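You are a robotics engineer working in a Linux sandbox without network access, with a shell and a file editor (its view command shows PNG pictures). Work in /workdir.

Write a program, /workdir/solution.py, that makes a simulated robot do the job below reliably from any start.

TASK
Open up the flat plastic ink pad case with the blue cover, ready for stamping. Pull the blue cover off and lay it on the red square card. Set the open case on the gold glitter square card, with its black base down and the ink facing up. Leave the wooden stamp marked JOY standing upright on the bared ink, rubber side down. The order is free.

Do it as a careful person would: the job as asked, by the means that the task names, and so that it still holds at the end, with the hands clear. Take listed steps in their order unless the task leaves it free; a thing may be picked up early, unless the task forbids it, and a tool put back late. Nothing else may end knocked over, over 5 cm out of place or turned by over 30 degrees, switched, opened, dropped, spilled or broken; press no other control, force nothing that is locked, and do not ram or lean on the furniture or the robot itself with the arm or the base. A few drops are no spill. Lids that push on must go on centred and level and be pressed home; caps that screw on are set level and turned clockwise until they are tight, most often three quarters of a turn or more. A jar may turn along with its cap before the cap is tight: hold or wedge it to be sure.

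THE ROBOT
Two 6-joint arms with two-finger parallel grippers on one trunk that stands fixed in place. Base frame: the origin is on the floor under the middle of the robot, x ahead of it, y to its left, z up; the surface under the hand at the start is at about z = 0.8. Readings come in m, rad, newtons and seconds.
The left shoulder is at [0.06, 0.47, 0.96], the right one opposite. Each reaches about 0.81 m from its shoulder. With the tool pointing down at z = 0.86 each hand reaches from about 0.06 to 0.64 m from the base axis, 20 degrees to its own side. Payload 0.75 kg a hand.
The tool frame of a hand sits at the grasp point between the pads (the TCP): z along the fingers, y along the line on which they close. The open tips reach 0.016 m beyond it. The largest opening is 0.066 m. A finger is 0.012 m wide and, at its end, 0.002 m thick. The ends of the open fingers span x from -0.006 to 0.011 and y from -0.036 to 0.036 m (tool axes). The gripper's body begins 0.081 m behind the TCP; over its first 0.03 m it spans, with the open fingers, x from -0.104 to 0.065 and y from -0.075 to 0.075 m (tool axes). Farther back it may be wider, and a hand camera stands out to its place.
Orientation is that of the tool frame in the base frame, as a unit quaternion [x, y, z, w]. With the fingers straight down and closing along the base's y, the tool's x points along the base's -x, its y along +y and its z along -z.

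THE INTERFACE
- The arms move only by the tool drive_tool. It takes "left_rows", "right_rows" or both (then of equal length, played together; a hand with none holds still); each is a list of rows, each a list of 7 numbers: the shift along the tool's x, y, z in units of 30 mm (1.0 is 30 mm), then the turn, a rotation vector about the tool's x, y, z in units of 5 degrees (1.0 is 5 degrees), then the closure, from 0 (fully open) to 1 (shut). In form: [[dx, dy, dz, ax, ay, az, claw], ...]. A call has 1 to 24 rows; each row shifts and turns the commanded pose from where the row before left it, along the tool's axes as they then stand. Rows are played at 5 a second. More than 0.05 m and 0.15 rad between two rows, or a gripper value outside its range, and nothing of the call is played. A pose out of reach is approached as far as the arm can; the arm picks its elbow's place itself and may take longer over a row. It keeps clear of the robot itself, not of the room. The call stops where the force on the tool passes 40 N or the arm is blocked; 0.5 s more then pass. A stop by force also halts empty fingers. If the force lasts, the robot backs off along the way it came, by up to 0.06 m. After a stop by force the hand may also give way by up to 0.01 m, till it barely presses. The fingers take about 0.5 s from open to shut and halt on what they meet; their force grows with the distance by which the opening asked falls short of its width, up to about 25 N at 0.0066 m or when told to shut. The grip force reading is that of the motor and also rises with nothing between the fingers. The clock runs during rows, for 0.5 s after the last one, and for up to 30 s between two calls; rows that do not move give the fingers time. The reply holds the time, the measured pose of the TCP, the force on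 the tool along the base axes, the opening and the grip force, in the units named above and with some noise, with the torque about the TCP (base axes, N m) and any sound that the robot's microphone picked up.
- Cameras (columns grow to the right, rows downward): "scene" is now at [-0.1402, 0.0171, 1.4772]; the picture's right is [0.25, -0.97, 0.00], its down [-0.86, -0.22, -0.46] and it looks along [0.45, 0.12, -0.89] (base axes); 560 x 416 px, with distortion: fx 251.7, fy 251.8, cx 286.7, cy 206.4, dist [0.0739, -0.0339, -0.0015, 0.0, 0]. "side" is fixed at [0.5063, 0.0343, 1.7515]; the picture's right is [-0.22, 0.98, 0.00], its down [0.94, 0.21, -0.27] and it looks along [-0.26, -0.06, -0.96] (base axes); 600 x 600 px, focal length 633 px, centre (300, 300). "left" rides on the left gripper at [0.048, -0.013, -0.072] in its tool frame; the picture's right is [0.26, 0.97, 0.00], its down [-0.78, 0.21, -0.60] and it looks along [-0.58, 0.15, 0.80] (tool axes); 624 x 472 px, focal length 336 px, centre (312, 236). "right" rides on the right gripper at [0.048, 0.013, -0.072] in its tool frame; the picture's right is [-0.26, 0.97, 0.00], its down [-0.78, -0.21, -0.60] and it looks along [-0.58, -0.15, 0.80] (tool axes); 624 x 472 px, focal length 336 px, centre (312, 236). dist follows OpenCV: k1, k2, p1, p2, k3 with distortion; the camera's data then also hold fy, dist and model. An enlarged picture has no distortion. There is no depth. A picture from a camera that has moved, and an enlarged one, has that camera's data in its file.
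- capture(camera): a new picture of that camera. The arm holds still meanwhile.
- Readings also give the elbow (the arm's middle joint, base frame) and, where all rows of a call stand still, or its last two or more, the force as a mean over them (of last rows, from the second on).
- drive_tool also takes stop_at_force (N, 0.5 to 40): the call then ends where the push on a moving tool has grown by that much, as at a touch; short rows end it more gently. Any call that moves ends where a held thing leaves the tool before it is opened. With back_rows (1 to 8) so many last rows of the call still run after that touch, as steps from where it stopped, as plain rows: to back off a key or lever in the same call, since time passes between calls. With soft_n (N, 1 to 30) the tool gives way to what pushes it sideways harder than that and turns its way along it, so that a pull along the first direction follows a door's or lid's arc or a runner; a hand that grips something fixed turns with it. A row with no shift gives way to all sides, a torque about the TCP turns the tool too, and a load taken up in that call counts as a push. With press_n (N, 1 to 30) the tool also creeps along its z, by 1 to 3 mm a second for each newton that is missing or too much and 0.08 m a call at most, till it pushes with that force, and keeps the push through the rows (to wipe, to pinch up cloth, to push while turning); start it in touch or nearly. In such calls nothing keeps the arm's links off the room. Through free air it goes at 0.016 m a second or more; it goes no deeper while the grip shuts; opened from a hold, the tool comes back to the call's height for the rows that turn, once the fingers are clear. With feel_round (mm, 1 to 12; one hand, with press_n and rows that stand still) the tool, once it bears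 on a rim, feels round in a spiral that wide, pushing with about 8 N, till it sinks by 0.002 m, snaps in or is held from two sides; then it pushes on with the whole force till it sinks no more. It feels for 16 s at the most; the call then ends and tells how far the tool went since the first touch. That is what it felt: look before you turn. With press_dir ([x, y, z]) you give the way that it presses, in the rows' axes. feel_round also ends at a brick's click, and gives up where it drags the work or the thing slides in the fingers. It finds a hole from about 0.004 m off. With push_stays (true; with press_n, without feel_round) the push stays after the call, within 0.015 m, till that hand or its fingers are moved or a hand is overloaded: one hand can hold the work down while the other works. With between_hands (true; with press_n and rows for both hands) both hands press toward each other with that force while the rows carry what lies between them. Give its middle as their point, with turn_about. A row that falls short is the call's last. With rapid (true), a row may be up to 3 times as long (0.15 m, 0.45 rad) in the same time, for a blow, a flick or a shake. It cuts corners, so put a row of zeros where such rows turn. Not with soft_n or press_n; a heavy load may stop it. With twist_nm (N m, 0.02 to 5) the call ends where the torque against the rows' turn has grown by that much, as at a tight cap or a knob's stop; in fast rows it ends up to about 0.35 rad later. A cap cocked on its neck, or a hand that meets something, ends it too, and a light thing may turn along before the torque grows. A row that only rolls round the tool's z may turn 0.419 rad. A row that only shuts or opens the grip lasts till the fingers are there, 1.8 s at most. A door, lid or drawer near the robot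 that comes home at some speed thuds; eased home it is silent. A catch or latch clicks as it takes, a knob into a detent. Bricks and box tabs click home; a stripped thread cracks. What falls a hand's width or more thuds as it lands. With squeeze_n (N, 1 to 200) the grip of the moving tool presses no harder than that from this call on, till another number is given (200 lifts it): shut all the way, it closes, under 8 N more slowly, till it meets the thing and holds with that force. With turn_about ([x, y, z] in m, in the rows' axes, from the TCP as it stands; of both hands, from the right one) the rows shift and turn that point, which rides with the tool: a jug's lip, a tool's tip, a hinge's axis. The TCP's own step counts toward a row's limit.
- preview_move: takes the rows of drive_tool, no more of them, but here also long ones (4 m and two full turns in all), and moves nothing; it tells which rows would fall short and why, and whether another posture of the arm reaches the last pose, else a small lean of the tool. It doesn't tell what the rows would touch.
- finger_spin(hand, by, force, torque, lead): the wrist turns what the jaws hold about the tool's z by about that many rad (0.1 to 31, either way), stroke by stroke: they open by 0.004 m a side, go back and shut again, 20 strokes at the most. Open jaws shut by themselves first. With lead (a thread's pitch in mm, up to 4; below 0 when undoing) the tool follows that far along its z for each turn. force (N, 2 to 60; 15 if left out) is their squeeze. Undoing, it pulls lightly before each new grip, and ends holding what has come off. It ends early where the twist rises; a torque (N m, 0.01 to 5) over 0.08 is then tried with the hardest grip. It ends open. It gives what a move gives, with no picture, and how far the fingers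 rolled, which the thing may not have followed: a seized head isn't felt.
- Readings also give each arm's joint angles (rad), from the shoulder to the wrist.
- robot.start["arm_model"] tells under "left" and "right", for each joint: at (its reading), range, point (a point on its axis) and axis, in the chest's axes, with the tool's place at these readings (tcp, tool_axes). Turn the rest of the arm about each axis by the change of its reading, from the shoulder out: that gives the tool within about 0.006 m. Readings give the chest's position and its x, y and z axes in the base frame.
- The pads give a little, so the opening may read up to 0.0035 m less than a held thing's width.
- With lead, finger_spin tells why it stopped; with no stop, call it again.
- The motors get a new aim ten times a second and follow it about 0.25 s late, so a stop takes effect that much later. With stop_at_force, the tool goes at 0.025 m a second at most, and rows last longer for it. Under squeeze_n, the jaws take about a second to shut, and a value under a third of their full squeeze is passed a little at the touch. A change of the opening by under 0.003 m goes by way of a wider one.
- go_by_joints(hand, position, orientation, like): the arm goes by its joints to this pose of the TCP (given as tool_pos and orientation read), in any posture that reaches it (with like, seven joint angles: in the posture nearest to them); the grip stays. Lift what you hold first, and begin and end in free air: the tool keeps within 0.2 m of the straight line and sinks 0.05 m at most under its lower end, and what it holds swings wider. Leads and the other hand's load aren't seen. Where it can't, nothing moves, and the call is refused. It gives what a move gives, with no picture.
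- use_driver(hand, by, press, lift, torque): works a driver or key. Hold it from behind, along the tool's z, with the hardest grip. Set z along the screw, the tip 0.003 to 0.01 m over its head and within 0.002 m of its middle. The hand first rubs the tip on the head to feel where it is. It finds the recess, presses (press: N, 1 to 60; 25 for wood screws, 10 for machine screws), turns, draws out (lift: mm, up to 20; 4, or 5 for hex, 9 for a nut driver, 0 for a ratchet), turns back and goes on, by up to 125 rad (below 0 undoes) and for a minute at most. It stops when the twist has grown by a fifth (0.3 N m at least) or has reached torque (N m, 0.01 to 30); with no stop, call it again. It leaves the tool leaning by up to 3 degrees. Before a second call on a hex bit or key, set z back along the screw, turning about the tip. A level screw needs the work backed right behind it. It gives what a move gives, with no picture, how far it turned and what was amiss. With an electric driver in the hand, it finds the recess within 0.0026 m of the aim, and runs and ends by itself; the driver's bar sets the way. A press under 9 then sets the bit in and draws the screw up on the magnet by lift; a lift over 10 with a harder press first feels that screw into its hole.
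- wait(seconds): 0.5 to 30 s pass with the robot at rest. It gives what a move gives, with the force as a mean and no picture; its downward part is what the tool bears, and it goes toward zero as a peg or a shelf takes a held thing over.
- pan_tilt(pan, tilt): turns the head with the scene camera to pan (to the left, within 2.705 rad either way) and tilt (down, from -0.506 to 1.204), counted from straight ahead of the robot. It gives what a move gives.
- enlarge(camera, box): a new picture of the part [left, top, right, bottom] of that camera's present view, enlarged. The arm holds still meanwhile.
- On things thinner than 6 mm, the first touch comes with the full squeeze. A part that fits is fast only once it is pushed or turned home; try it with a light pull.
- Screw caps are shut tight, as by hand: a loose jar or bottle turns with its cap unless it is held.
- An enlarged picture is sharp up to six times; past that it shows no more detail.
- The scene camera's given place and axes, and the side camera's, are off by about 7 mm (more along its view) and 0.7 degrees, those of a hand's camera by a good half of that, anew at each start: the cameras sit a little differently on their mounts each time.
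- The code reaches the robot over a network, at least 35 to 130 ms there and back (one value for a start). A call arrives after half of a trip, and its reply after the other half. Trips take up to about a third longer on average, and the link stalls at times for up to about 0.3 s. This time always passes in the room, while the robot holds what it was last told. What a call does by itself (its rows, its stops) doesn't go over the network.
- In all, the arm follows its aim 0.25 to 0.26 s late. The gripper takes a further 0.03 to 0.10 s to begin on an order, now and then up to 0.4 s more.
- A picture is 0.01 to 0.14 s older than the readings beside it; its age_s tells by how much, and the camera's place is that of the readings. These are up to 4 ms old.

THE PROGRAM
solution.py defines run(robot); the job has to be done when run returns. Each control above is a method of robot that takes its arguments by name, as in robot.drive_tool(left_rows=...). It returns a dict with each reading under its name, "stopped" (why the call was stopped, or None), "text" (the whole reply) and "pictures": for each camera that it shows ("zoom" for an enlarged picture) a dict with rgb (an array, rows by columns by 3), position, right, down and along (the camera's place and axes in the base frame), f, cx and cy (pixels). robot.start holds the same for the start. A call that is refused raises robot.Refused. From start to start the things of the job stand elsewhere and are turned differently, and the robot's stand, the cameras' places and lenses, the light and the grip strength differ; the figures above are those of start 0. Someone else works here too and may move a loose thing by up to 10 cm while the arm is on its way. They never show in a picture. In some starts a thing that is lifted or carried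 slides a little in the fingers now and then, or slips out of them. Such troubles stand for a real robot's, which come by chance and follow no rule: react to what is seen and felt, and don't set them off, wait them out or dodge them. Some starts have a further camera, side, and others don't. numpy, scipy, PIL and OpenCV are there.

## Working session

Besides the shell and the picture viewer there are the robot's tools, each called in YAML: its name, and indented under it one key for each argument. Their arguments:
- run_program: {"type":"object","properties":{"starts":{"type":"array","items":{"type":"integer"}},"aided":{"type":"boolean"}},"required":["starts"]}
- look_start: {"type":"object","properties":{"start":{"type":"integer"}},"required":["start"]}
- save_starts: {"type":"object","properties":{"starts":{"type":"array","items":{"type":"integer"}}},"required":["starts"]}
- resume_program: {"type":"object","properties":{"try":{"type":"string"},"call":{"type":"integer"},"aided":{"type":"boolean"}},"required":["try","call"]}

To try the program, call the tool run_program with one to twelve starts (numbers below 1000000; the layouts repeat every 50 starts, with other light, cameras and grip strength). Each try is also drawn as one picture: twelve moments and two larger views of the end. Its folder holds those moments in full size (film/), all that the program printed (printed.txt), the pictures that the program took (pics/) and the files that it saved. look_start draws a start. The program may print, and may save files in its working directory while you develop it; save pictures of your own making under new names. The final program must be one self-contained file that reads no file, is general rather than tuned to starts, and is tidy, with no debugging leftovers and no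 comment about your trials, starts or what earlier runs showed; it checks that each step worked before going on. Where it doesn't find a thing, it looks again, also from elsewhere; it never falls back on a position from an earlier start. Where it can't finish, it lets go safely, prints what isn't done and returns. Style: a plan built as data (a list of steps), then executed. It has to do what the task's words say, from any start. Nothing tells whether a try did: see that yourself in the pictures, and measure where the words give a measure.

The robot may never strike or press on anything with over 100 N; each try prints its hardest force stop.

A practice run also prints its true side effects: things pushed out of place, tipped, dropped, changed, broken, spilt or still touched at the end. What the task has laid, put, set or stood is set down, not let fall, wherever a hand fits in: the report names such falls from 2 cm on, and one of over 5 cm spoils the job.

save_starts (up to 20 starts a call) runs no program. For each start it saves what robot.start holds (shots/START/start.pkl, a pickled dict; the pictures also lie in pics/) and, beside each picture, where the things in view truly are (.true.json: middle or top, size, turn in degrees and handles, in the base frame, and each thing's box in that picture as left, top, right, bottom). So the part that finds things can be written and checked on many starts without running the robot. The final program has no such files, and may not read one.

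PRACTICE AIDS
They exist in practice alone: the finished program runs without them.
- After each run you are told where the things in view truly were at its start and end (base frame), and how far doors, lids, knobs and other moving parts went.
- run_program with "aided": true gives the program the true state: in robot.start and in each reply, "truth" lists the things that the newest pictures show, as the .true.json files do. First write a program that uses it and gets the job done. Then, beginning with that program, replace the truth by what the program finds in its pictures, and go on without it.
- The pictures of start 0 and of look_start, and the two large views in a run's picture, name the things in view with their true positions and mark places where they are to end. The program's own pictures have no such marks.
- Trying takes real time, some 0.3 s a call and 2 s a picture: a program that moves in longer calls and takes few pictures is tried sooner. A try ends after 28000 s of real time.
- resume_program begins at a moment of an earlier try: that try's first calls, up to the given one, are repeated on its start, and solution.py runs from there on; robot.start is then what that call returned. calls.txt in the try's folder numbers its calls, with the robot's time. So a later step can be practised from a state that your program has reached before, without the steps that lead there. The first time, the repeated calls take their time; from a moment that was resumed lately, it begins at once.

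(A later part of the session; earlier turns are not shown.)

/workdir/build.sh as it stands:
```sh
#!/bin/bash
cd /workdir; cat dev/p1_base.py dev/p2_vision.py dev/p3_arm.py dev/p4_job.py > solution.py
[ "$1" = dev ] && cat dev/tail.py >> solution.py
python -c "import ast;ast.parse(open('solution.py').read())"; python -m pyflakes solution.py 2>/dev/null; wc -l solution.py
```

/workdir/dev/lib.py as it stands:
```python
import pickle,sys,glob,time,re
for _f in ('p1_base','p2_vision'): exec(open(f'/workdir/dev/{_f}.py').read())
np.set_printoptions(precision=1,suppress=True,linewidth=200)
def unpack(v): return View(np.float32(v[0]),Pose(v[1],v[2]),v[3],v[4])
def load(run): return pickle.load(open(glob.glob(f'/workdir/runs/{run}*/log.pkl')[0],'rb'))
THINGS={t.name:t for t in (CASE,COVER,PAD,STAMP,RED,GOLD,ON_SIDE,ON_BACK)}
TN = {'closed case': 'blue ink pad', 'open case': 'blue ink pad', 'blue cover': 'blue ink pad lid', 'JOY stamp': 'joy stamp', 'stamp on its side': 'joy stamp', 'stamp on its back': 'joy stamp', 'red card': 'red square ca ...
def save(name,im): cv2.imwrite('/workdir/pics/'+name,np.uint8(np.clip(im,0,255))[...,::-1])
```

```bash
cd /workdir; grep -E "^ *[0-9]+ " runs/024_start2/trace.txt | awk '$1>=130 && $1<=152' | cut -c1-190; ls runs/024_start2/pics | tail -60 | head -60 | tr '\n' ' '; cat dev/show.py
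```

```text
134 HEAD JOY stamp [335.2  33.4 800. ] yaw -96.8 tilt [-0. -0.] | true [343, 41, 813] y-97 t0
134 HEAD open case [384.8 -68.8 800. ] yaw 96.7 tilt [0. 0.] | true [391, -60, 807] y-83 t0
134 HEAD blue cover [299.7 223.9 800. ] yaw 25.0 tilt [0. 0.] | true [307, 231, 806] y-155 t0
134 HEAD red card [297.1 223.4 800. ] yaw 24.8 tilt [-0.  0.] | true [305, 231, 800] y25 t0
134 HEAD gold card [382. -68. 800.] yaw 7.0 tilt [0. 0.] | true [389, -59, 800] y-83 t0
134 Step: stand the JOY stamp on the ink
135   r 16 rows -> [333.4  34.6 884.4] op 65.9 F [ -7.5 -14.7   0.9] | other z 1042.6 op 65.9 
136 SEE r JOY stamp [339.4  46.5 801.8] yaw 82.5 tilt [0.4 2.3] | off [2.2 3.  1.8] | true [343, 41, 813] y-97 t0
137   r  3 rows -> [339.   41.4 854.3] op 48.1 F [ -8.4 -15.2   2.7] | other z 1042.7 op 65.9 
138   r  1 rows -> [337.6  41.  849.9] op 48.1 F [2.2 3.1 5.8] | other z 1042.7 op 65.9 
139 SEE r JOY stamp [337.8  49.2 802. ] yaw 83.4 tilt [ 2.2 -1.7] | off [-2.  -0.7 -0.4] | true [343, 41, 813] y-97 t0
140   r  2 rows -> [338.4  37.8 825.9] op 48.1 F [3.3 3.7 5.5] | other z 1042.7 op 65.9 
141   r  1 rows -> [338.3  37.  821.9] op 48.1 F [1.7 3.9 6.2] | other z 1042.8 op 65.9 
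142 SEE r JOY stamp [338.9  46.5 801. ] yaw 83.2 tilt [-1.1  0.8] | off [-0.8 -1.3 -0.8] | true [343, 41, 813] y-97 t0
143   r  3 rows -> [338.9  36.2 820. ] op 29.2 F [3.3 3.9 5.6] | other z 1042.8 op 65.9 
144   r  3 rows -> [339.3  35.3 844.7] op 28.9 F [-0.8  0.6 -7.7] | other z 1042.9 op 65.9 
145 SEE r JOY stamp None | off None | true [341, 40, 819] y-96 t11
145 Trouble: the right hand does not see the JOY stamp
146   r  1 rows -> [339.8  34.3 845. ] op 28.9 F [ 7.5 10.7 -7.3] | other z 1042.9 op 65.9 
147 SEE r JOY stamp None | off None | true [342, 39, 819] y-97 t11
148   r  1 rows -> [338.5  34.5 842.9] op 28.9 F [-2.4 -3.7  7.6] | other z 1043.0 op 65.9 
149   r  1 rows -> [338.9  34.7 842.7] op 28.9 F [-3.2 -3.   8.3] | other z 1043.0 op 65.9 
150   r  1 rows -> [339.3  35.4 842.6] op 28.9 F [2.2 2.4 9.2] | other z 1043.0 op 65.9 
151   r  1 rows -> [339.4  35.8 843. ] op 28.9 F [1.9 3.1 1.5] | other z 1043.0 op 65.9 
152   r  1 rows -> [339.8  36.2 843.2] op 28.9 F [-1.5 -1.6  0.3] | other z 1043.1 op 65.9 
577_zoom.json 577_zoom.png 579_right.json 579_right.png 582_right.json 582_right.png 587_right.json 587_right.png 590_right.json 590_right.png 592_right.json 592_right.png 594_right.json 594_right.png 606_scene.json 606_scene.png 607_zoom.json 607_zoom.png 608_zoom.json 608_zoom.png 609_zoom.json 609_zoom.png 611_right.json 611_right.png 614_right.json 614_right.png 617_right.json 617_right.png 620_right.json 620_right.png 622_right.json 622_right.png 632_scene.json 632_scene.png 633_zoom.json 633_zoom.png 634_zoom.json 634_zoom.png 635_zoom.json 635_zoom.png 637_right.json 637_right.png 640_right.json 640_right.png 643_right.json 643_right.png 646_right.json 646_right.png 648_right.json 648_right.png 650_right.json 650_right.png 664_scene.json 664_scene.png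 665_zoom.json 665_zoom.png 666_zoom.json 666_zoom.png 667_zoom.json 667_zoom.png import sys; sys.path.insert(0,'/workdir/dev')
from lib import *
# show.py cols run:n ...
cols=int(sys.argv[1]); ims=[]; cache={}
for a in sys.argv[2:]:
    run,n=a.split(':'); L=cache.setdefault(run,load(run))
    for e in L:
        if e[0]=='hand' and e[1]==int(n):
            v=unpack(e[2]); t=THINGS[e[3]]; im=np.ascontiguousarray(np.uint8(v.rgb))
            model=np.vstack([slab_points(*s) for s in (t.mark,t.foot) if s])
            for p,c in ((e[4],(255,0,255)),(e[6],(0,255,0))):
                if p is not None: cv2.polylines(im,[cv2.convexHull(np.int32(v.pixels(Pose(*p).carry(model))*16))],True,c,1,cv2.LINE_AA,4)
            cv2.putText(im,a,(5,20),0,0.6,(255,255,0),2); ims.append(im)
while len(ims)%cols: ims.append(ims[0]*0)
save('m.png',np.vstack([np.hstack(ims[i:i+cols]) for i in range(0,len(ims),cols)]))
```

```bash
cd /workdir; /usr/bin/env python3 dev/show.py 2 024_start2:139 024_start2:142 024_start2:145 024_start2:147; ls -la pics/m.png m.png 2>/dev/null; cat dev/lib.py
```

```text
-rw-r--r-- 1 agent agent 1454580 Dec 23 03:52 pics/m.png
import pickle,sys,glob,time,re
for _f in ('p1_base','p2_vision'): exec(open(f'/workdir/dev/{_f}.py').read())
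np.set_printoptions(precision=1,suppress=True,linewidth=200)
def unpack(v): return View(np.float32(v[0]),Pose(v[1],v[2]),v[3],v[4])
def load(run): return pickle.load(open(glob.glob(f'/workdir/runs/{run}*/log.pkl')[0],'rb'))
THINGS={t.name:t for t in (CASE,COVER,PAD,STAMP,RED,GOLD,ON_SIDE,ON_BACK)}
TN = {'closed case': 'blue ink pad', 'open case': 'blue ink pad', 'blue cover': 'blue ink pad lid', 'JOY stamp': 'joy stamp', 'stamp on its side': 'joy stamp', 'stamp on its back': 'joy stamp', 'red card': 'red square card', 'gold card': 'gold glitter card'}
def save(name,im): cv2.imwrite('/workdir/pics/'+name,np.uint8(np.clip(im,0,255))[...,::-1])
```

View /workdir/pics/m.png

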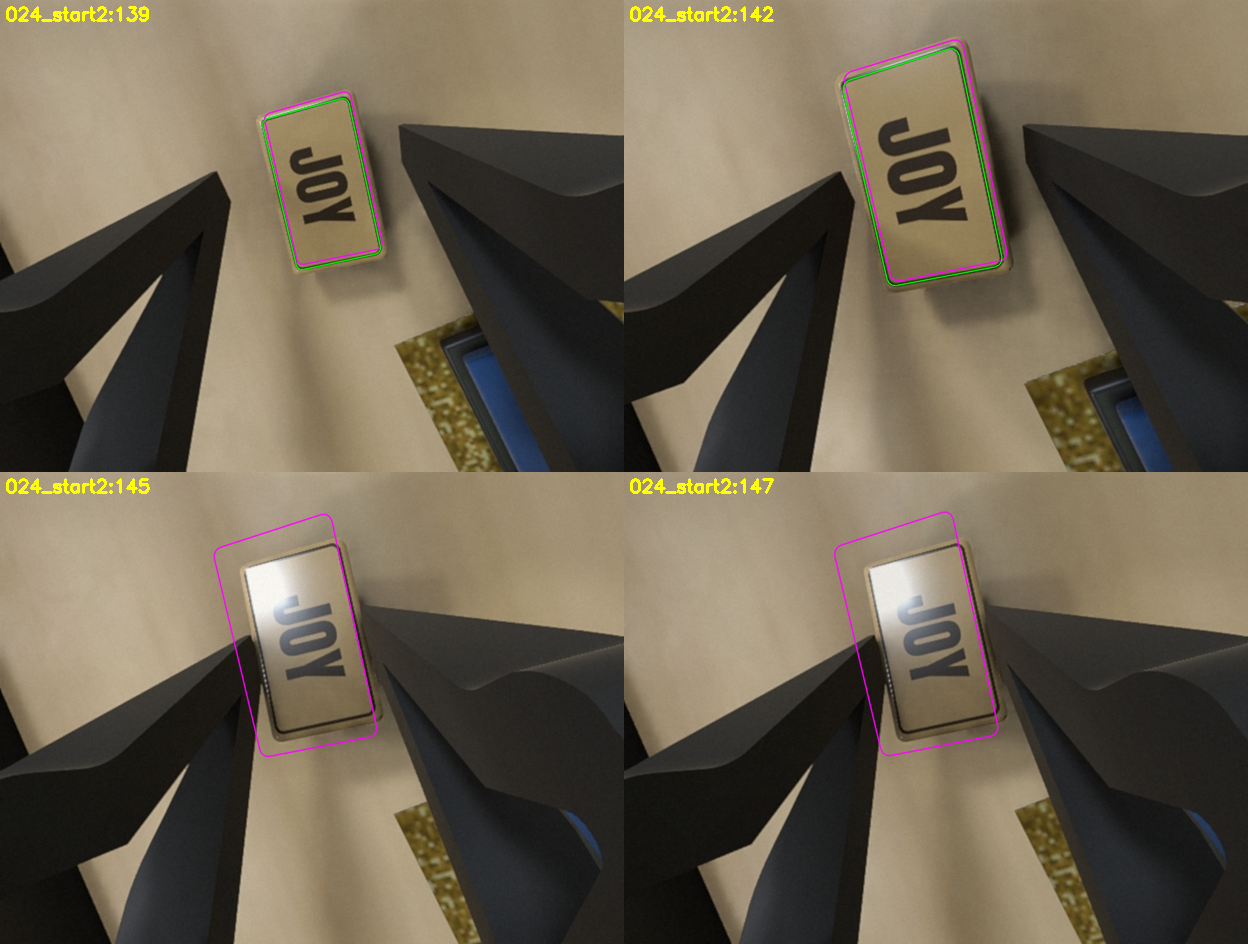

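```bash
cd /workdir; ./build.sh dev; wc -l solution.py
```

```text
1164 solution.py
1164 solution.py
```

run_program:
  starts: [16,17,18,19,58,65]
  aided: true

```text
start 16: the program ran to its end; ended at 682 s after 394 calls; force stops 1, the hardest at 40 N; side effects: none; picture: runs/025_start16/film.png
truly, at the start (base frame, m): blue ink pad middle [0.42, 0.17, 0.807], turned -90.0 degrees; red square card middle [0.38, 0.386, 0.8], turned -130.0 degrees; gold glitter card middle [0.381, 0.026, 0.8], turned -37.0 degrees; joy stamp middle [0.43, -0.182, 0.813], turned 129.0 degrees; blue ink pad lid middle [0.42, 0.17, 0.812], turned -90.0 degrees; teal sparkle pen middle [0.477, -0.214, 0.806], turned 92.0 degrees; silver sparkle pen middle [0.514, -0.218, 0.806], turned 95.0 degrees; teal pen cap middle [0.479, -0.27, 0.806], turned 92.0 degrees; small acrylic block middle [0.562, 0.142, 0.809], turned -75.0 degrees; gold sparkle pen middle [0.551, -0.222, 0.806], turned 98.0 degrees; medium silver snowflake middle [0.577, 0.153, 0.804], turned -88.0 degrees; silver pen cap middle [0.519, -0.274, 0.806], turned 95.0 degrees; wax picker middle [0.585, -0.197, 0.804], turned -3.0 degrees; fine-tip glue bottle middle [0.614, 0.122, 0.816], turned -5.0 degrees; glue nozzle middle [0.617, 0.162, 0.816], turned -5.0 degrees; gold pen cap middle [0.558, -0.277, 0.806], turned 98.0 degrees
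truly, at the end (base frame, m): blue ink pad middle [0.385, 0.025, 0.807], turned -127.0 degrees; red square card middle [0.38, 0.386, 0.8], turned -130.0 degrees; gold glitter card middle [0.382, 0.025, 0.8], turned -37.0 degrees; joy stamp middle [0.388, 0.021, 0.827], turned 54.0 degrees; blue ink pad lid middle [0.379, 0.385, 0.806], turned -130.0 degrees; teal pen cap middle [0.479, -0.27, 0.806], turned 92.0 degrees; medium snowflake die middle [0.495, -0.375, 0.8], turned -90.0 degrees; silver pen cap middle [0.519, -0.274, 0.806], turned 95.0 degrees; teal sparkle pen middle [0.477, -0.214, 0.806], turned 92.0 degrees; large acrylic block middle [0.505, 0.425, 0.806], turned -82.0 degrees; silver sparkle pen middle [0.514, -0.218, 0.806], turned 95.0 degrees; gold pen cap middle [0.558, -0.277, 0.806], turned 98.0 degrees; die press crank middle [0.597, -0.495, 0.926], turned to 0.0 degrees (shut 0.0, open 1440.0); gold sparkle pen middle [0.551, -0.222, 0.806], turned 98.0 degrees; wax picker middle [0.585, -0.197, 0.804], turned -3.0 degrees; cream note card middle [0.605, 0.425, 0.8], turned -87.0 degrees
truly, parts that move: die press crank turns from 0 (shut) to 1440 (open) degrees: 0 at the start, 0 to 0 on the way, 0 at the end; die press bed slides from 0 (shut) to 220 (open) mm: 0 at the start, 0 to 0 on the way, 0 at the end
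Step: bring the closed case within reach of both hands
Trouble: stopped in row 4 (left hand): the held thing left the tool; the commanded pose is now the measured one; the closed case has left the left hand
Step: bring the closed case within reach of both hands
Trouble: stopped in row 4 (left hand): the held thing left the tool; the commanded pose is now the measured one; the closed case has left the left hand
Step: bring the closed case within reach of both hands
Trouble: stopped in row 12 (left hand): the held thing left the tool; the commanded pose is now the measured one; the closed case has left the left hand
Step: pull the blue cover off
Trouble: stopped in row 5 (left hand): the held thing left the tool; the commanded pose is now the measured one; the blue cover has left the left hand
Step: lay the cover on the red card
Trouble: the blue cover has been moved
Step: lay the cover on the red card
Trouble: stopped in row 7 (left hand): the force on the tool passed its limit at 40 N (the readings are from after the stop); the commanded pose is now the measured one
Step: lay the cover on the red card
Step: set the open case on the gold card
Step: stand the JOY stamp on the ink
Step: stand the JOY stamp on the ink
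Step: stand the JOY stamp on the ink
All done.
RESULT blue ink pad lid [-1. -1.  6.] yaw 0 tilt 0
RESULT blue ink pad [3. 0. 7.] yaw 0 tilt 0
RESULT joy stamp [ 3. -4. 20.] yaw 1 tilt 0

start 17: the program ran to its end; ended at 191 s after 160 calls; force stops 0; side effects: none; picture: runs/025_start17/film.png
truly, at the start (base frame, m): blue ink pad middle [0.42, 0.07, 0.807], turned -90.0 degrees; red square card middle [0.395, 0.253, 0.8], turned -46.0 degrees; gold glitter card middle [0.326, -0.015, 0.8], turned -157.0 degrees; joy stamp middle [0.355, -0.123, 0.813], turned -41.0 degrees; blue ink pad lid middle [0.42, 0.07, 0.812], turned -90.0 degrees; teal sparkle pen middle [0.477, -0.314, 0.806], turned 92.0 degrees; silver sparkle pen middle [0.514, -0.318, 0.806], turned 95.0 degrees; small acrylic block middle [0.562, 0.042, 0.809], turned -75.0 degrees; large acrylic block middle [0.505, 0.325, 0.806], turned -82.0 degrees; medium silver snowflake middle [0.577, 0.053, 0.804], turned -88.0 degrees; teal pen cap middle [0.479, -0.37, 0.806], turned 92.0 degrees; gold sparkle pen middle [0.551, -0.322, 0.806], turned 98.0 degrees
truly, at the end (base frame, m): blue ink pad middle [0.321, -0.017, 0.807], turned -67.0 degrees; red square card middle [0.397, 0.253, 0.8], turned -46.0 degrees; gold glitter card middle [0.324, -0.015, 0.8], turned -157.0 degrees; joy stamp middle [0.322, -0.015, 0.827], turned -66.0 degrees; blue ink pad lid middle [0.395, 0.254, 0.806], turned -45.0 degrees; teal sparkle pen middle [0.477, -0.314, 0.806], turned 92.0 degrees; teal pen cap middle [0.479, -0.37, 0.806], turned 92.0 degrees; large acrylic block middle [0.505, 0.325, 0.806], turned -82.0 degrees; silver sparkle pen middle [0.514, -0.318,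 0.806], turned 95.0 degrees; silver pen cap middle [0.519, -0.374, 0.806], turned 95.0 degrees; gold sparkle pen middle [0.551, -0.322, 0.806], turned 98.0 degrees; gold pen cap middle [0.558, -0.377, 0.806], turned 98.0 degrees; white background card middle [0.52, 0.45, 0.8], turned -94.0 degrees; medium snowflake die middle [0.495, -0.475, 0.8], turned -90.0 degrees; wax picker middle [0.585, -0.297, 0.804], turned -3.0 degrees; cream note card middle [0.605, 0.325, 0.8], turned -87.0 degrees
Step: bring the closed case within reach of both hands
Trouble: stopped in row 6 (left hand): the held thing left the tool; the commanded pose is now the measured one; the closed case has left the left hand
Step: pull the blue cover off
Step: lay the cover on the red card
Step: set the open case on the gold card
Step: stand the JOY stamp on the ink
All done.
RESULT blue ink pad lid [-2.  1.  6.] yaw 1 tilt 0
RESULT blue ink pad [-3. -2.  7.] yaw 0 tilt 0
RESULT joy stamp [ 1.  2. 20.] yaw 1 tilt 0

start 18: the program ran to its end; ended at 169 s after 133 calls; force stops 0; side effects: none; picture: runs/025_start18/film.png
truly, at the start (base frame, m): blue ink pad middle [0.42, 0.07, 0.807], turned -90.0 degrees; red square card middle [0.344, 0.261, 0.8], turned -23.0 degrees; gold glitter card middle [0.36, -0.043, 0.8], turned 163.0 degrees; joy stamp middle [0.394, -0.154, 0.813], turned 94.0 degrees; teal sparkle pen middle [0.477, -0.315, 0.806], turned 92.0 degrees; silver sparkle pen middle [0.514, -0.318, 0.806], turned 95.0 degrees; blue ink pad lid middle [0.42, 0.07, 0.812], turned -90.0 degrees; teal pen cap middle [0.479, -0.37, 0.806], turned 92.0 degrees; gold sparkle pen middle [0.551, -0.322, 0.806], turned 98.0 degrees; silver pen cap middle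 [0.519, -0.374, 0.806], turned 95.0 degrees; wax picker middle [0.585, -0.297, 0.804], turned -3.0 degrees; gold pen cap middle [0.558, -0.377, 0.806], turned 98.0 degrees; small acrylic block middle [0.562, 0.042, 0.809], turned -75.0 degrees; fine-tip glue bottle middle [0.614, 0.022, 0.816], turned -5.0 degrees; medium snowflake die middle [0.495, -0.475, 0.8], turned -90.0 degrees; medium silver snowflake middle [0.577, 0.052, 0.804], turned -88.0 degrees
truly, at the end (base frame, m): blue ink pad middle [0.362, -0.042, 0.807], turned -106.0 degrees; red square card middle [0.342, 0.26, 0.8], turned -23.0 degrees; gold glitter card middle [0.36, -0.043, 0.8], turned 163.0 degrees; joy stamp middle [0.366, -0.042, 0.827], turned 74.0 degrees; blue ink pad lid middle [0.343, 0.26, 0.806], turned -113.0 degrees; teal sparkle pen middle [0.477, -0.315, 0.806], turned 92.0 degrees; teal pen cap middle [0.479, -0.37, 0.806], turned 92.0 degrees; large acrylic block middle [0.505, 0.325, 0.806], turned -82.0 degrees; silver sparkle pen middle [0.514, -0.318, 0.806], turned 95.0 degrees; silver pen cap middle [0.519, -0.374, 0.806], turned 95.0 degrees; gold sparkle pen middle [0.551, -0.322, 0.806], turned 98.0 degrees; gold pen cap middle [0.558, -0.377, 0.806], turned 98.0 degrees; medium snowflake die middle [0.495, -0.475, 0.8], turned -90.0 degrees; white background card middle [0.52, 0.45, 0.8], turned -94.0 degrees; wax picker middle [0.585, -0.297, 0.804], turned -3.0 degrees; red stopper pin middle [0.548, -0.195, 0.802], turned -165.0 degrees
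Step: pull the blue cover off
Step: lay the cover on the red card
Step: set the open case on the gold card
Step: stand the JOY stamp on the ink
All done.
RESULT blue ink pad lid [1. 0. 6.] yaw 0 tilt 0
RESULT blue ink pad [2. 1. 7.] yaw 1 tilt 0
RESULT joy stamp [ 4.  0. 20.] yaw 0 tilt 0

start 19: the program ran to its end; ended at 167 s after 132 calls; force stops 0; side effects: none; picture: runs/025_start19/film.png
truly, at the start (base frame, m): blue ink pad middle [0.42, 0.07, 0.807], turned -90.0 degrees; red square card middle [0.394, 0.347, 0.8], turned -157.0 degrees; gold glitter card middle [0.383, -0.032, 0.8], turned 100.0 degrees; joy stamp middle [0.297, -0.127, 0.813], turned -167.0 degrees; blue ink pad lid middle [0.42, 0.07, 0.812], turned -90.0 degrees; small acrylic block middle [0.562, 0.042, 0.809], turned -75.0 degrees; medium silver snowflake middle [0.577, 0.052, 0.804], turned -88.0 degrees; teal sparkle pen middle [0.477, -0.315, 0.806], turned 92.0 degrees; large acrylic block middle [0.505, 0.325, 0.806], turned -82.0 degrees; silver sparkle pen middle [0.514, -0.318, 0.806], turned 95.0 degrees; glue nozzle middle [0.617, 0.062, 0.816], turned -5.0 degrees; small silver snowflake middle [0.619, 0.083, 0.804], turned -67.0 degrees; fine-tip glue bottle middle [0.614, 0.022, 0.816], turned -5.0 degrees; white card panel middle [0.618, 0.045, 0.804], turned -129.0 degrees; teal pen cap middle [0.479, -0.37, 0.806], turned 92.0 degrees; grid paper pad middle [0.624, 0.039, 0.802], turned -90.0 degrees
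truly, at the end (base frame, m): blue ink pad middle [0.387, -0.031, 0.807], turned -79.0 degrees; red square card middle [0.394, 0.347, 0.8], turned -157.0 degrees; gold glitter card middle [0.383, -0.032, 0.8], turned 100.0 degrees; joy stamp middle [0.387, -0.03, 0.827], turned 101.0 degrees; blue ink pad lid middle [0.394, 0.343, 0.806], turned -67.0 degrees; teal sparkle pen middle [0.477, -0.315, 0.806], turned 92.0 degrees; teal pen cap middle [0.479, -0.37, 0.806], turned 92.0 degrees; large acrylic block middle [0.505, 0.325, 0.806], turned -82.0 degrees; silver sparkle pen middle [0.514, -0.318, 0.806], turned 95.0 degrees; silver pen cap middle [0.519, -0.374, 0.806], turned 95.0 degrees; gold sparkle pen middle [0.551, -0.322, 0.806], turned 98.0 degrees; gold pen cap middle [0.558, -0.377, 0.806], turned 98.0 degrees; medium snowflake die middle [0.495, -0.475, 0.8], turned -90.0 degrees; white background card middle [0.52, 0.45, 0.8], turned -94.0 degrees; wax picker middle [0.585, -0.297, 0.804], turned -3.0 degrees; red stopper pin middle [0.548, -0.195, 0.802], turned -165.0 degrees
Step: pull the blue cover off
Step: lay the cover on the red card
Step: set the open case on the gold card
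Step: stand the JOY stamp on the ink
All done.
RESULT blue ink pad lid [ 0. -4.  6.] yaw 0 tilt 0
RESULT blue ink pad [4. 1. 7.] yaw 1 tilt 0
RESULT joy stamp [ 0.  1. 20.] yaw 0 tilt 0

start 58: the program ran to its end; ended at 229 s after 188 calls; force stops 0; side effects: none; picture: runs/025_start58/film.png
truly, at the start (base frame, m): blue ink pad middle [0.42, 0.07, 0.807], turned -90.0 degrees; red square card middle [0.336, 0.29, 0.8], turned 132.0 degrees; gold glitter card middle [0.377, -0.091, 0.8], turned -54.0 degrees; joy stamp middle [0.423, -0.256, 0.813], turned 120.0 degrees; blue ink pad lid middle [0.42, 0.07, 0.812], turned -90.0 degrees; teal sparkle pen middle [0.477, -0.315, 0.806], turned 92.0 degrees; teal pen cap middle [0.479, -0.37, 0.806], turned 92.0 degrees; silver sparkle pen middle [0.514, -0.318, 0.806], turned 95.0 degrees; silver pen cap middle [0.519, -0.374, 0.806], turned 95.0 degrees; gold sparkle pen middle [0.551, -0.322, 0.806], turned 98.0 degrees; gold pen cap middle [0.558, -0.377, 0.806], turned 98.0 degrees; wax picker middle [0.585, -0.297, 0.804], turned -3.0 degrees; small acrylic block middle [0.562, 0.042, 0.809], turned -75.0 degrees; medium silver snowflake middle [0.577, 0.052, 0.804], turned -88.0 degrees; medium snowflake die middle [0.495, -0.475, 0.8], turned -90.0 degrees; glue nozzle middle [0.617, 0.062, 0.816], turned -5.0 degrees
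truly, at the end (base frame, m): blue ink pad middle [0.377, -0.092, 0.807], turned -55.0 degrees; red square card middle [0.336, 0.29, 0.8], turned 132.0 degrees; gold glitter card middle [0.377, -0.091, 0.8], turned -54.0 degrees; joy stamp middle [0.382, -0.09, 0.827], turned 125.0 degrees; blue ink pad lid middle [0.338, 0.288, 0.806], turned -138.0 degrees; teal sparkle pen middle [0.477, -0.315, 0.806], turned 92.0 degrees; teal pen cap middle [0.479, -0.37, 0.806], turned 92.0 degrees; large acrylic block middle [0.505, 0.325, 0.806], turned -82.0 degrees; silver sparkle pen middle [0.514, -0.318, 0.806], turned 95.0 degrees; silver pen cap middle [0.519, -0.374, 0.806], turned 95.0 degrees; gold sparkle pen middle [0.551, -0.322, 0.806], turned 98.0 degrees; gold pen cap middle [0.558, -0.377, 0.806], turned 98.0 degrees; medium snowflake die middle [0.495, -0.475, 0.8], turned -90.0 degrees; white background card middle [0.52, 0.45, 0.8], turned -94.0 degrees; wax picker middle [0.585, -0.297, 0.804], turned -3.0 degrees; cream note card middle [0.605, 0.325, 0.8], turned -87.0 degrees
Step: bring the closed case within reach of both hands
Step: pull the blue cover off
Step: lay the cover on the red card
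Step: set the open case on the gold card
Trouble: stopped in row 4 (right hand): the held thing left the tool; the commanded pose is now the measured one; the open case has left the right hand
Step: set the open case on the gold card
Step: stand the JOY stamp on the ink
All done.
RESULT blue ink pad lid [ 2. -2.  6.] yaw 0 tilt 0
RESULT blue ink pad [ 0. -1.  7.] yaw -1 tilt 0
RESULT joy stamp [ 5.  2. 20.] yaw 0 tilt 0

start 65: the program ran to its end; ended at 218 s after 172 calls; force stops 0; side effects: none; picture: runs/025_start65/film.png
truly, at the start (base frame, m): blue ink pad middle [0.42, 0.07, 0.807], turned -90.0 degrees; red square card middle [0.374, 0.21, 0.8], turned -142.0 degrees; gold glitter card middle [0.357, -0.046, 0.8], turned 103.0 degrees; joy stamp middle [0.387, -0.207, 0.813], turned 9.0 degrees; blue ink pad lid middle [0.42, 0.07, 0.812], turned -90.0 degrees; teal sparkle pen middle [0.477, -0.314, 0.806], turned 92.0 degrees; teal pen cap middle [0.479, -0.37, 0.806], turned 92.0 degrees; silver sparkle pen middle [0.514, -0.318, 0.806], turned 95.0 degrees; silver pen cap middle [0.519, -0.374, 0.806], turned 95.0 degrees; gold sparkle pen middle [0.551, -0.322, 0.806], turned 98.0 degrees; gold pen cap middle [0.558, -0.377, 0.806], turned 98.0 degrees; wax picker middle [0.585, -0.297, 0.804], turned -3.0 degrees; medium snowflake die middle [0.495, -0.475, 0.8], turned -90.0 degrees; small acrylic block middle [0.562, 0.042, 0.809], turned -75.0 degrees; medium silver snowflake middle [0.577, 0.053, 0.804], turned -88.0 degrees; glue nozzle middle [0.617, 0.062, 0.816], turned -5.0 degrees
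truly, at the end (base frame, m): blue ink pad middle [0.362, -0.046, 0.807], turned -80.0 degrees; red square card middle [0.374, 0.21, 0.8], turned -142.0 degrees; gold glitter card middle [0.354, -0.046, 0.8], turned 103.0 degrees; joy stamp middle [0.366, -0.047, 0.827], turned 98.0 degrees; large acrylic block middle [0.505, 0.325, 0.806], turned -82.0 degrees; teal sparkle pen middle [0.477, -0.314, 0.806], turned 92.0 degrees; blue ink pad lid middle [0.376, 0.21, 0.806], turned -52.0 degrees; teal pen cap middle [0.479, -0.37, 0.806], turned 92.0 degrees; silver sparkle pen middle [0.514, -0.318, 0.806], turned 95.0 degrees; silver pen cap middle [0.519, -0.374, 0.806], turned 95.0 degrees; gold sparkle pen middle [0.551, -0.322, 0.806], turned 98.0 degrees; white background card middle [0.52, 0.45, 0.8], turned -94.0 degrees; gold pen cap middle [0.558, -0.377, 0.806], turned 98.0 degrees; medium snowflake die middle [0.495, -0.475, 0.8], turned -90.0 degrees; wax picker middle [0.585, -0.297, 0.804], turned -3.0 degrees; cream note card middle [0.605, 0.325, 0.8], turned -87.0 degrees
Step: bring the closed case within reach of both hands
Step: pull the blue cover off
Step: lay the cover on the red card
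Step: set the open case on the gold card
Step: stand the JOY stamp on the ink
All done.
RESULT blue ink pad lid [2. 0. 6.] yaw 0 tilt 0
RESULT blue ink pad [8. 0. 7.] yaw -3 tilt 0
RESULT joy stamp [ 4. -1. 20.] yaw -2 tilt 0
```

```bash
cd /workdir; grep -E "^ *[0-9]+ " runs/025_start16/trace.txt | awk '$1>=0 && $1<=125' | grep -v "HEAD \(JOY\|gold\|red\)" | cut -c1-165
```

```text
  2   l 18 rows -> [ 388.   330.6 1031.3] op 66.0 F [14.4 -2.   3.3] | other z 1014.0 op 66.0 
  5   r 18 rows -> [ 387.9 -331.6 1032.5] op 66.0 F [14.6  1.7  3.8] | other z 1031.3 op 66.0 
 11 HEAD closed case [430.2 164.  800. ] yaw 90.0 tilt [0. 0.] | true [420, 170, 807] y-90 t0
 11 Step: bring the closed case within reach of both hands
 12   l  9 rows -> [429.9 173.2 884.1] op 66.0 F [-10.5   7.7   2.2] | other z 1032.7 op 66.0 
 13 SEE l closed case [415.1 172.1 796.1] yaw -89.4 tilt [ 0.4 -1. ] | off [-15.1   8.   -3.9] | true [420, 170, 807] y-90 t0
 14   l  4 rows -> [414.3 178.6 842. ] op 66.0 F [1.8 0.8 6.4] | other z 1032.8 op 66.0 
 15   l  1 rows -> [413.6 178.5 838.1] op 66.0 F [-2.5  1.9  6. ] | other z 1032.8 op 66.0 
 16 SEE l closed case [415.4 170.6 796.6] yaw -90.3 tilt [ 0.6 -0. ] | off [-0.2 -0.2  0.5] | true [420, 170, 807] y-90 t0
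 17   l  2 rows -> [414.7 178.6 818.6] op 66.0 F [0.6 0.5 6. ] | other z 1032.9 op 66.0 
 18   l  1 rows -> [414.4 178.6 816. ] op 66.0 F [-2.6  0.   5.8] | other z 1033.0 op 66.0 
 19 SEE l closed case [416.  170.1 796.7] yaw -90.3 tilt [-0.   0.1] | off [ 0.1 -0.5  0.1] | true [420, 170, 807] y-90 t0
 20   l  3 rows -> [415.1 178.  815.8] op 51.7 F [ 1.9 -1.3  5.5] | other z 1033.2 op 66.0 
 21   l  4 rows -> [415.4 176.9 853.8] op 16.3 F [-1.7  0.3 -0.7] | other z 1033.6 op 66.0 t: 31.2
 21 Trouble: stopped in row 4 (left hand): the held thing left the tool; the commanded pose is now the measured one; the closed case has left the left hand
 22   l  1 rows -> [415.4 176.4 854.1] op 0.0 F [ 1.2  0.7 -2.8] | other z 1033.6 op 66.0 
 23   l  3 rows -> [415.2 176.2 854.2] op 66.0 F [ 3.3 -1.1 -0.9] | other z 1033.6 op 66.0 
 24   l  5 rows -> [414.4 195.5 923.6] op 66.0 F [-0.5 -1.8 -8.9] | other z 1033.7 op 66.0 
 25   l  6 rows -> [ 388.9  330.  1033.3] op 66.0 F [ 0.7 -1.7 -8.7] | other z 1033.7 op 66.0 
 30 HEAD closed case [428.8 163.7 800. ] yaw 86.1 tilt [0. 0.] | true [420, 168, 807] y-96 t0
 30 Step: bring the closed case within reach of both hands
 31   l  9 rows -> [417.7 178.9 886.2] op 66.0 F [-10.9   7.6   2.6] | other z 1033.7 op 66.0 
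 32 SEE l closed case [416.2 169.7 796. ] yaw -96.1 tilt [-0.3 -0.2] | off [ 1.8 -0.7 -4. ] | true [420, 168, 807] y-96 t0
 33   l  4 rows -> [416.9 178.5 841.4] op 66.0 F [ 2.8 -0.3  6.1] | other z 1033.7 op 66.0 
 34   l  1 rows -> [416.8 178.2 838. ] op 66.0 F [2.6 1.1 5.1] | other z 1033.7 op 66.0 
 35 SEE l closed case [415.8 168.8 796.5] yaw -94.1 tilt [ 0.3 -0.1] | off [-0.3 -0.6  0.4] | true [420, 168, 807] y-96 t0
 36   l  2 rows -> [416.1 177.5 819.7] op 66.0 F [-7.   4.1  5.1] | other z 1033.7 op 66.0 
 37   l  1 rows -> [416.5 177.6 816.5] op 66.0 F [-7.5  4.   6.3] | other z 1033.7 op 66.0 
 38   l  1 rows -> [416.8 177.3 816. ] op 66.0 F [-5.4  2.6  6. ] | other z 1033.7 op 66.0 
 39 SEE l closed case [415.9 168.8 796.5] yaw -94.2 tilt [0.  0.2] | off [-0.1  0.1  0. ] | true [420, 168, 807] y-96 t0
 40   l  3 rows -> [417.9 178.2 814.9] op 51.7 F [-3.2  1.5  4.4] | other z 1033.7 op 66.0 
 41   l  4 rows -> [418.4 178.3 849.8] op 12.6 F [-1.   1.8  1. ] | other z 1033.7 op 66.0 t: 61.5
 41 Trouble: stopped in row 4 (left hand): the held thing left the tool; the commanded pose is now the measured one; the closed case has left the left hand
 42   l  1 rows -> [418.4 178.6 849.5] op 0.0 F [-1.3  1.3  0.1] | other z 1033.7 op 66.0 
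 43   l  3 rows -> [418.4 179.2 849.2] op 66.0 F [-4.   2.5  0. ] | other z 1033.7 op 66.0 
 44   l  5 rows -> [419.  199.9 914.7] op 66.0 F [ 0.8 -1.5 -9.9] | other z 1033.7 op 66.0 
 45   l  6 rows -> [ 389.1  330.4 1029. ] op 66.0 F [ 1.4 -1.3 -8.4] | other z 1033.8 op 66.0 
 50 HEAD closed case [428.8 162.9 800. ] yaw 82.3 tilt [ 0. -0.] | true [419, 169, 807] y-97 t0
 50 Step: bring the closed case within reach of both hands
 51   l  9 rows -> [419.2 178.5 884.5] op 66.0 F [-10.5   6.1   2.4] | other z 1033.8 op 66.0 
 52 SEE l closed case [415.9 170.8 795.8] yaw -95.2 tilt [-0.4 -0.3] | off [-0.3  2.2 -4.2] | true [419, 169, 807] y-97 t0
 53   l  4 rows -> [415.5 179.7 839.9] op 66.0 F [ 3.1 -0.4  6.6] | other z 1033.8 op 66.0 
 54   l  1 rows -> [415.1 180.1 837.2] op 66.0 F [0.9 2.4 5.6] | other z 1033.8 op 66.0 
 55 SEE l closed case [414.6 169.9 796.4] yaw -97.9 tilt [ 0.4 -0.1] | off [-0.4 -0.7  0.6] | true [419, 169, 807] y-97 t0
 56   l  2 rows -> [416.8 179.  820.3] op 66.0 F [-11.1   6.7   4.2] | other z 1033.8 op 66.0 
 57   l  1 rows -> [417.6 178.4 818.1] op 66.0 F [-6.9  5.1  5. ] | other z 1033.8 op 66.0 
 58   l  1 rows -> [417.6 177.6 816.2] op 66.0 F [-5.6  2.8  5.7] | other z 1033.8 op 66.0 
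 59   l  1 rows -> [418.5 177.  816.1] op 66.0 F [ 2.1 -0.7  5.9] | other z 1033.8 op 66.0 
 60   l  1 rows -> [418.3 177.  815.3] op 66.0 F [ 2.1 -0.1  6.5] | other z 1033.8 op 66.0 
 61 SEE l closed case [414.6 169.7 797. ] yaw -98.0 tilt [-0.1  0.3] | off [-0.2 -0.1  0.5] | true [419, 169, 807] y-97 t0
 62   l  3 rows -> [417.8 176.4 814.4] op 51.7 F [1.2 0.7 4.8] | other z 1033.8 op 66.0 
 63   l  4 rows -> [417.6 177.2 848.1] op 51.7 F [ -1.4  -1.  -10.1] | other z 1033.8 op 66.0 
 64 SEE l closed case [414.7 170.6 830.5] yaw -98.1 tilt [ 0.5 -0.4] | off [ 0.5 -0.1 -0.1] | true [419, 170, 841] y-98 t1
 65   l 15 rows -> [347.2  33.8 842.5] op 12.2 F [ 6.3 -9.1 -3.4] | other z 1033.8 op 66.0 t: 95.0
 65 Trouble: stopped in row 12 (left hand): the held thing left the tool; the commanded pose is now the measured one; the closed case has left the left hand
 66   l  1 rows -> [346.2  35.7 840.8] op 0.0 F [ 6.2 -7.  -6.6] | other z 1033.8 op 66.0 
 67   l  3 rows -> [346.4  36.1 840.6] op 65.6 F [-2.4  2.8  0.9] | other z 1033.8 op 66.0 
 68   l  5 rows -> [344.9  58.1 915. ] op 65.6 F [ 0.5 -2.4 -8. ] | other z 1033.8 op 66.0 
 69   l 10 rows -> [ 388.5  331.6 1031.5] op 65.6 F [ 1.  -1.5 -8.4] | other z 1033.8 op 66.0 
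 74 HEAD closed case [386.9  79.4 800. ] yaw 85.5 tilt [0. 0.] | true [377, 86, 807] y-94 t0
 74 Step: pull the blue cover off
 75   l 11 rows -> [375.3 113.5 892.9] op 65.6 F [-9.1  8.   2.4] | other z 1033.8 op 66.0 
 76 SEE l closed case [373.7  86.8 795.8] yaw -94.8 tilt [-0.1  0.8] | off [ 0.7 -0.2 -4.2] | true [377, 86, 807] y-94 t0
 77   l  5 rows -> [378.9 213.  909. ] op 65.6 F [12.6 -7.7 -5.3] | other z 1033.8 op 66.0 
 78   r 18 rows -> [371.8  69.7 878.3] op 66.0 F [-11.9 -17.3  -0.5] | other z 909.2 op 65.6 
 79 SEE r closed case [378.   78.1 790. ] yaw 91.0 tilt [-2.4  2.6] | off [  4.3 -10.2 -10. ] | true [377, 86, 807] y-94 t0
 80   r  4 rows -> [374.   66.  832.7] op 66.0 F [2.3 4.1 5.5] | other z 909.3 op 65.6 
 81 SEE r closed case [375.6  81.7 790.8] yaw 85.8 tilt [0.7 0.1] | off [ 0.2 -0.   0.5] | true [377, 86, 807] y-94 t0
 82   r  3 rows -> [374.4  66.4 808.2] op 66.0 F [-0.8 -1.4  8.6] | other z 909.4 op 65.6 
 83   r  1 rows -> [374.6  67.1 808.4] op 66.0 F [-1.9 -1.7  9.9] | other z 909.5 op 65.6 
 84   r  1 rows -> [374.8  67.3 808.2] op 66.0 F [-3.3 -5.7 13. ] | other z 909.6 op 65.6 
 85   r  1 rows -> [376.7  68.9 811.4] op 66.0 F [-12.1 -16.3   2.1] | other z 909.7 op 65.6 
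 86 SEE r closed case [375.3  82.4 790.9] yaw 85.9 tilt [ 0.2 -0.4] | off [-0.8  0.6  0.1] | true [377, 86, 807] y-94 t0
 87   r  3 rows -> [377.2  69.4 811.9] op 52.0 F [-11.6 -14.4   2.1] | other z 909.8 op 65.6 
 88   r  1 rows -> [377.9  71.5 811.3] op 52.0 F [ -9.6 -13.4  10.2] | other z 909.9 op 65.6 
 89   l  5 rows -> [378.6 142.7 843.8] op 65.6 F [-9.4  7.4  3.7] | other z 811.4 op 52.0 
 90   l  3 rows -> [376.2 111.  842.6] op 65.6 F [-9.7  8.9  3.2] | other z 811.4 op 52.0 
 91   l  1 rows -> [376.9 109.7 842. ] op 65.6 F [-1.3  2.2  5.4] | other z 811.4 op 52.0 
 92   l  1 rows -> [377.4 109.5 839.2] op 65.6 F [-0.5  1.7  6. ] | other z 811.4 op 52.0 
 93   l  1 rows -> [377.1 109.5 838.7] op 65.6 F [ 2.3 -1.7  6.4] | other z 811.4 op 52.0 
 94   l  1 rows -> [376.8 109.9 835.9] op 65.6 F [ 2.5 -2.4  4.9] | other z 811.4 op 52.0 
 95 SEE l closed case [376.6  89.7 796.3] yaw -93.8 tilt [ 0.4 -0.5] | off [2.9 1.5 0.8] | true [381, 89, 807] y-93 t0
 96   l  2 rows -> [377.2 112.6 826.2] op 65.6 F [-12.1   7.7   3.5] | other z 811.4 op 52.0 
 97   l  1 rows -> [377.2 113.1 823.4] op 65.6 F [-10.1   6.9   3.8] | other z 811.3 op 52.0 
 98   l  1 rows -> [377.4 113.6 821.6] op 65.6 F [-9.5  6.5  4.7] | other z 811.3 op 52.0 
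 99 SEE l closed case [376.7  89.4 796.6] yaw -93.7 tilt [ 0.9 -0.2] | off [-0.1  0.   0.1] | true [381, 89, 807] y-93 t0
100   l  3 rows -> [379.  113.7 821.7] op 51.3 F [-10.6   7.7   5.6] | other z 811.1 op 51.7 
101   l  1 rows -> [378.1 114.3 822.2] op 51.3 F [  6.9  -6.  -14.7] | other z 811.5 op 52.0 
102   l  1 rows -> [377.6 114.8 822.5] op 51.3 F [  3.6  -5.  -15.4] | other z 811.6 op 52.0 
103   l  1 rows -> [376.8 115.6 823.1] op 51.3 F [  3.4  -4.2 -19.2] | other z 811.7 op 52.0 
104   l  1 rows -> [376.4 116.5 826. ] op 51.3 F [  2.8  -2.4 -19.8] | other z 811.9 op 52.0 
105   l  1 rows -> [376.7 116.9 829.9] op 51.3 F [  2.   -2.5 -20.3] | other z 812.0 op 52.0 
106   l  1 rows -> [377.3 116.5 833.3] op 51.3 F [  1.1  -2.2 -20.1] | other z 812.0 op 52.0 
107   l  1 rows -> [380.1 112.7 850.7] op 51.3 F [ -0.5   0.  -10.7] | other z 812.1 op 51.3 
108   l  1 rows -> [376.6 128.6 848. ] op 51.3 F [11.7 -8.9 -7.6] | other z 812.1 op 51.3 
109   l  5 rows -> [381.3 205.  849.7] op 0.0 F [-0.2  0.   0.5] | other z 811.9 op 51.3 t: 151.2
109 Trouble: stopped in row 5 (left hand): the held thing left the tool; the commanded pose is now the measured one; the blue cover has left the left hand
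110   l  1 rows -> [380.5 204.6 848.9] op 0.0 F [-5.6  3.7  1.2] | other z 811.9 op 51.3 
111   l  3 rows -> [380.6 204.7 848.8] op 66.0 F [0.3 0.4 0.2] | other z 811.9 op 51.3 
112   l  5 rows -> [384.3 226.5 913.8] op 66.0 F [-0.4 -1.5 -9.9] | other z 811.9 op 51.3 
113   l  6 rows -> [ 389.2  329.8 1030. ] op 66.0 F [ 1.7 -1.8 -8. ] | other z 811.9 op 51.3 
114   r  1 rows -> [376.9  76.6 812.8] op 51.3 F [-6.6 -9.2  3.8] | other z 1030.9 op 66.0 
115   r  1 rows -> [377.3  77.1 811.7] op 51.3 F [ -9.3 -11.    4.1] | other z 1031.2 op 66.0 
116   r  1 rows -> [376.9  78.  812.9] op 51.3 F [ -9.6 -11.9  -2.5] | other z 1031.3 op 66.0 
117   r  1 rows -> [376.   79.5 814.2] op 51.3 F [ 1.2  2.7 -0.4] | other z 1031.6 op 66.0 
118   r  3 rows -> [377.2  80.  814.8] op 66.0 F [ 4.6  5.2 -1.8] | other z 1032.0 op 66.0 
119   r  5 rows -> [373.2  59.6 880.8] op 66.0 F [12.  17.7 -5. ] | other z 1032.4 op 66.0 
120   r 14 rows -> [ 388.1 -328.9 1033.9] op 66.0 F [-0.8  1.8 -8.7] | other z 1033.4 op 66.0 
125 HEAD blue cover [393.2 158.  800. ] yaw 92.5 tilt [0. 0.] | true [379, 164, 812] y-94 t11
```

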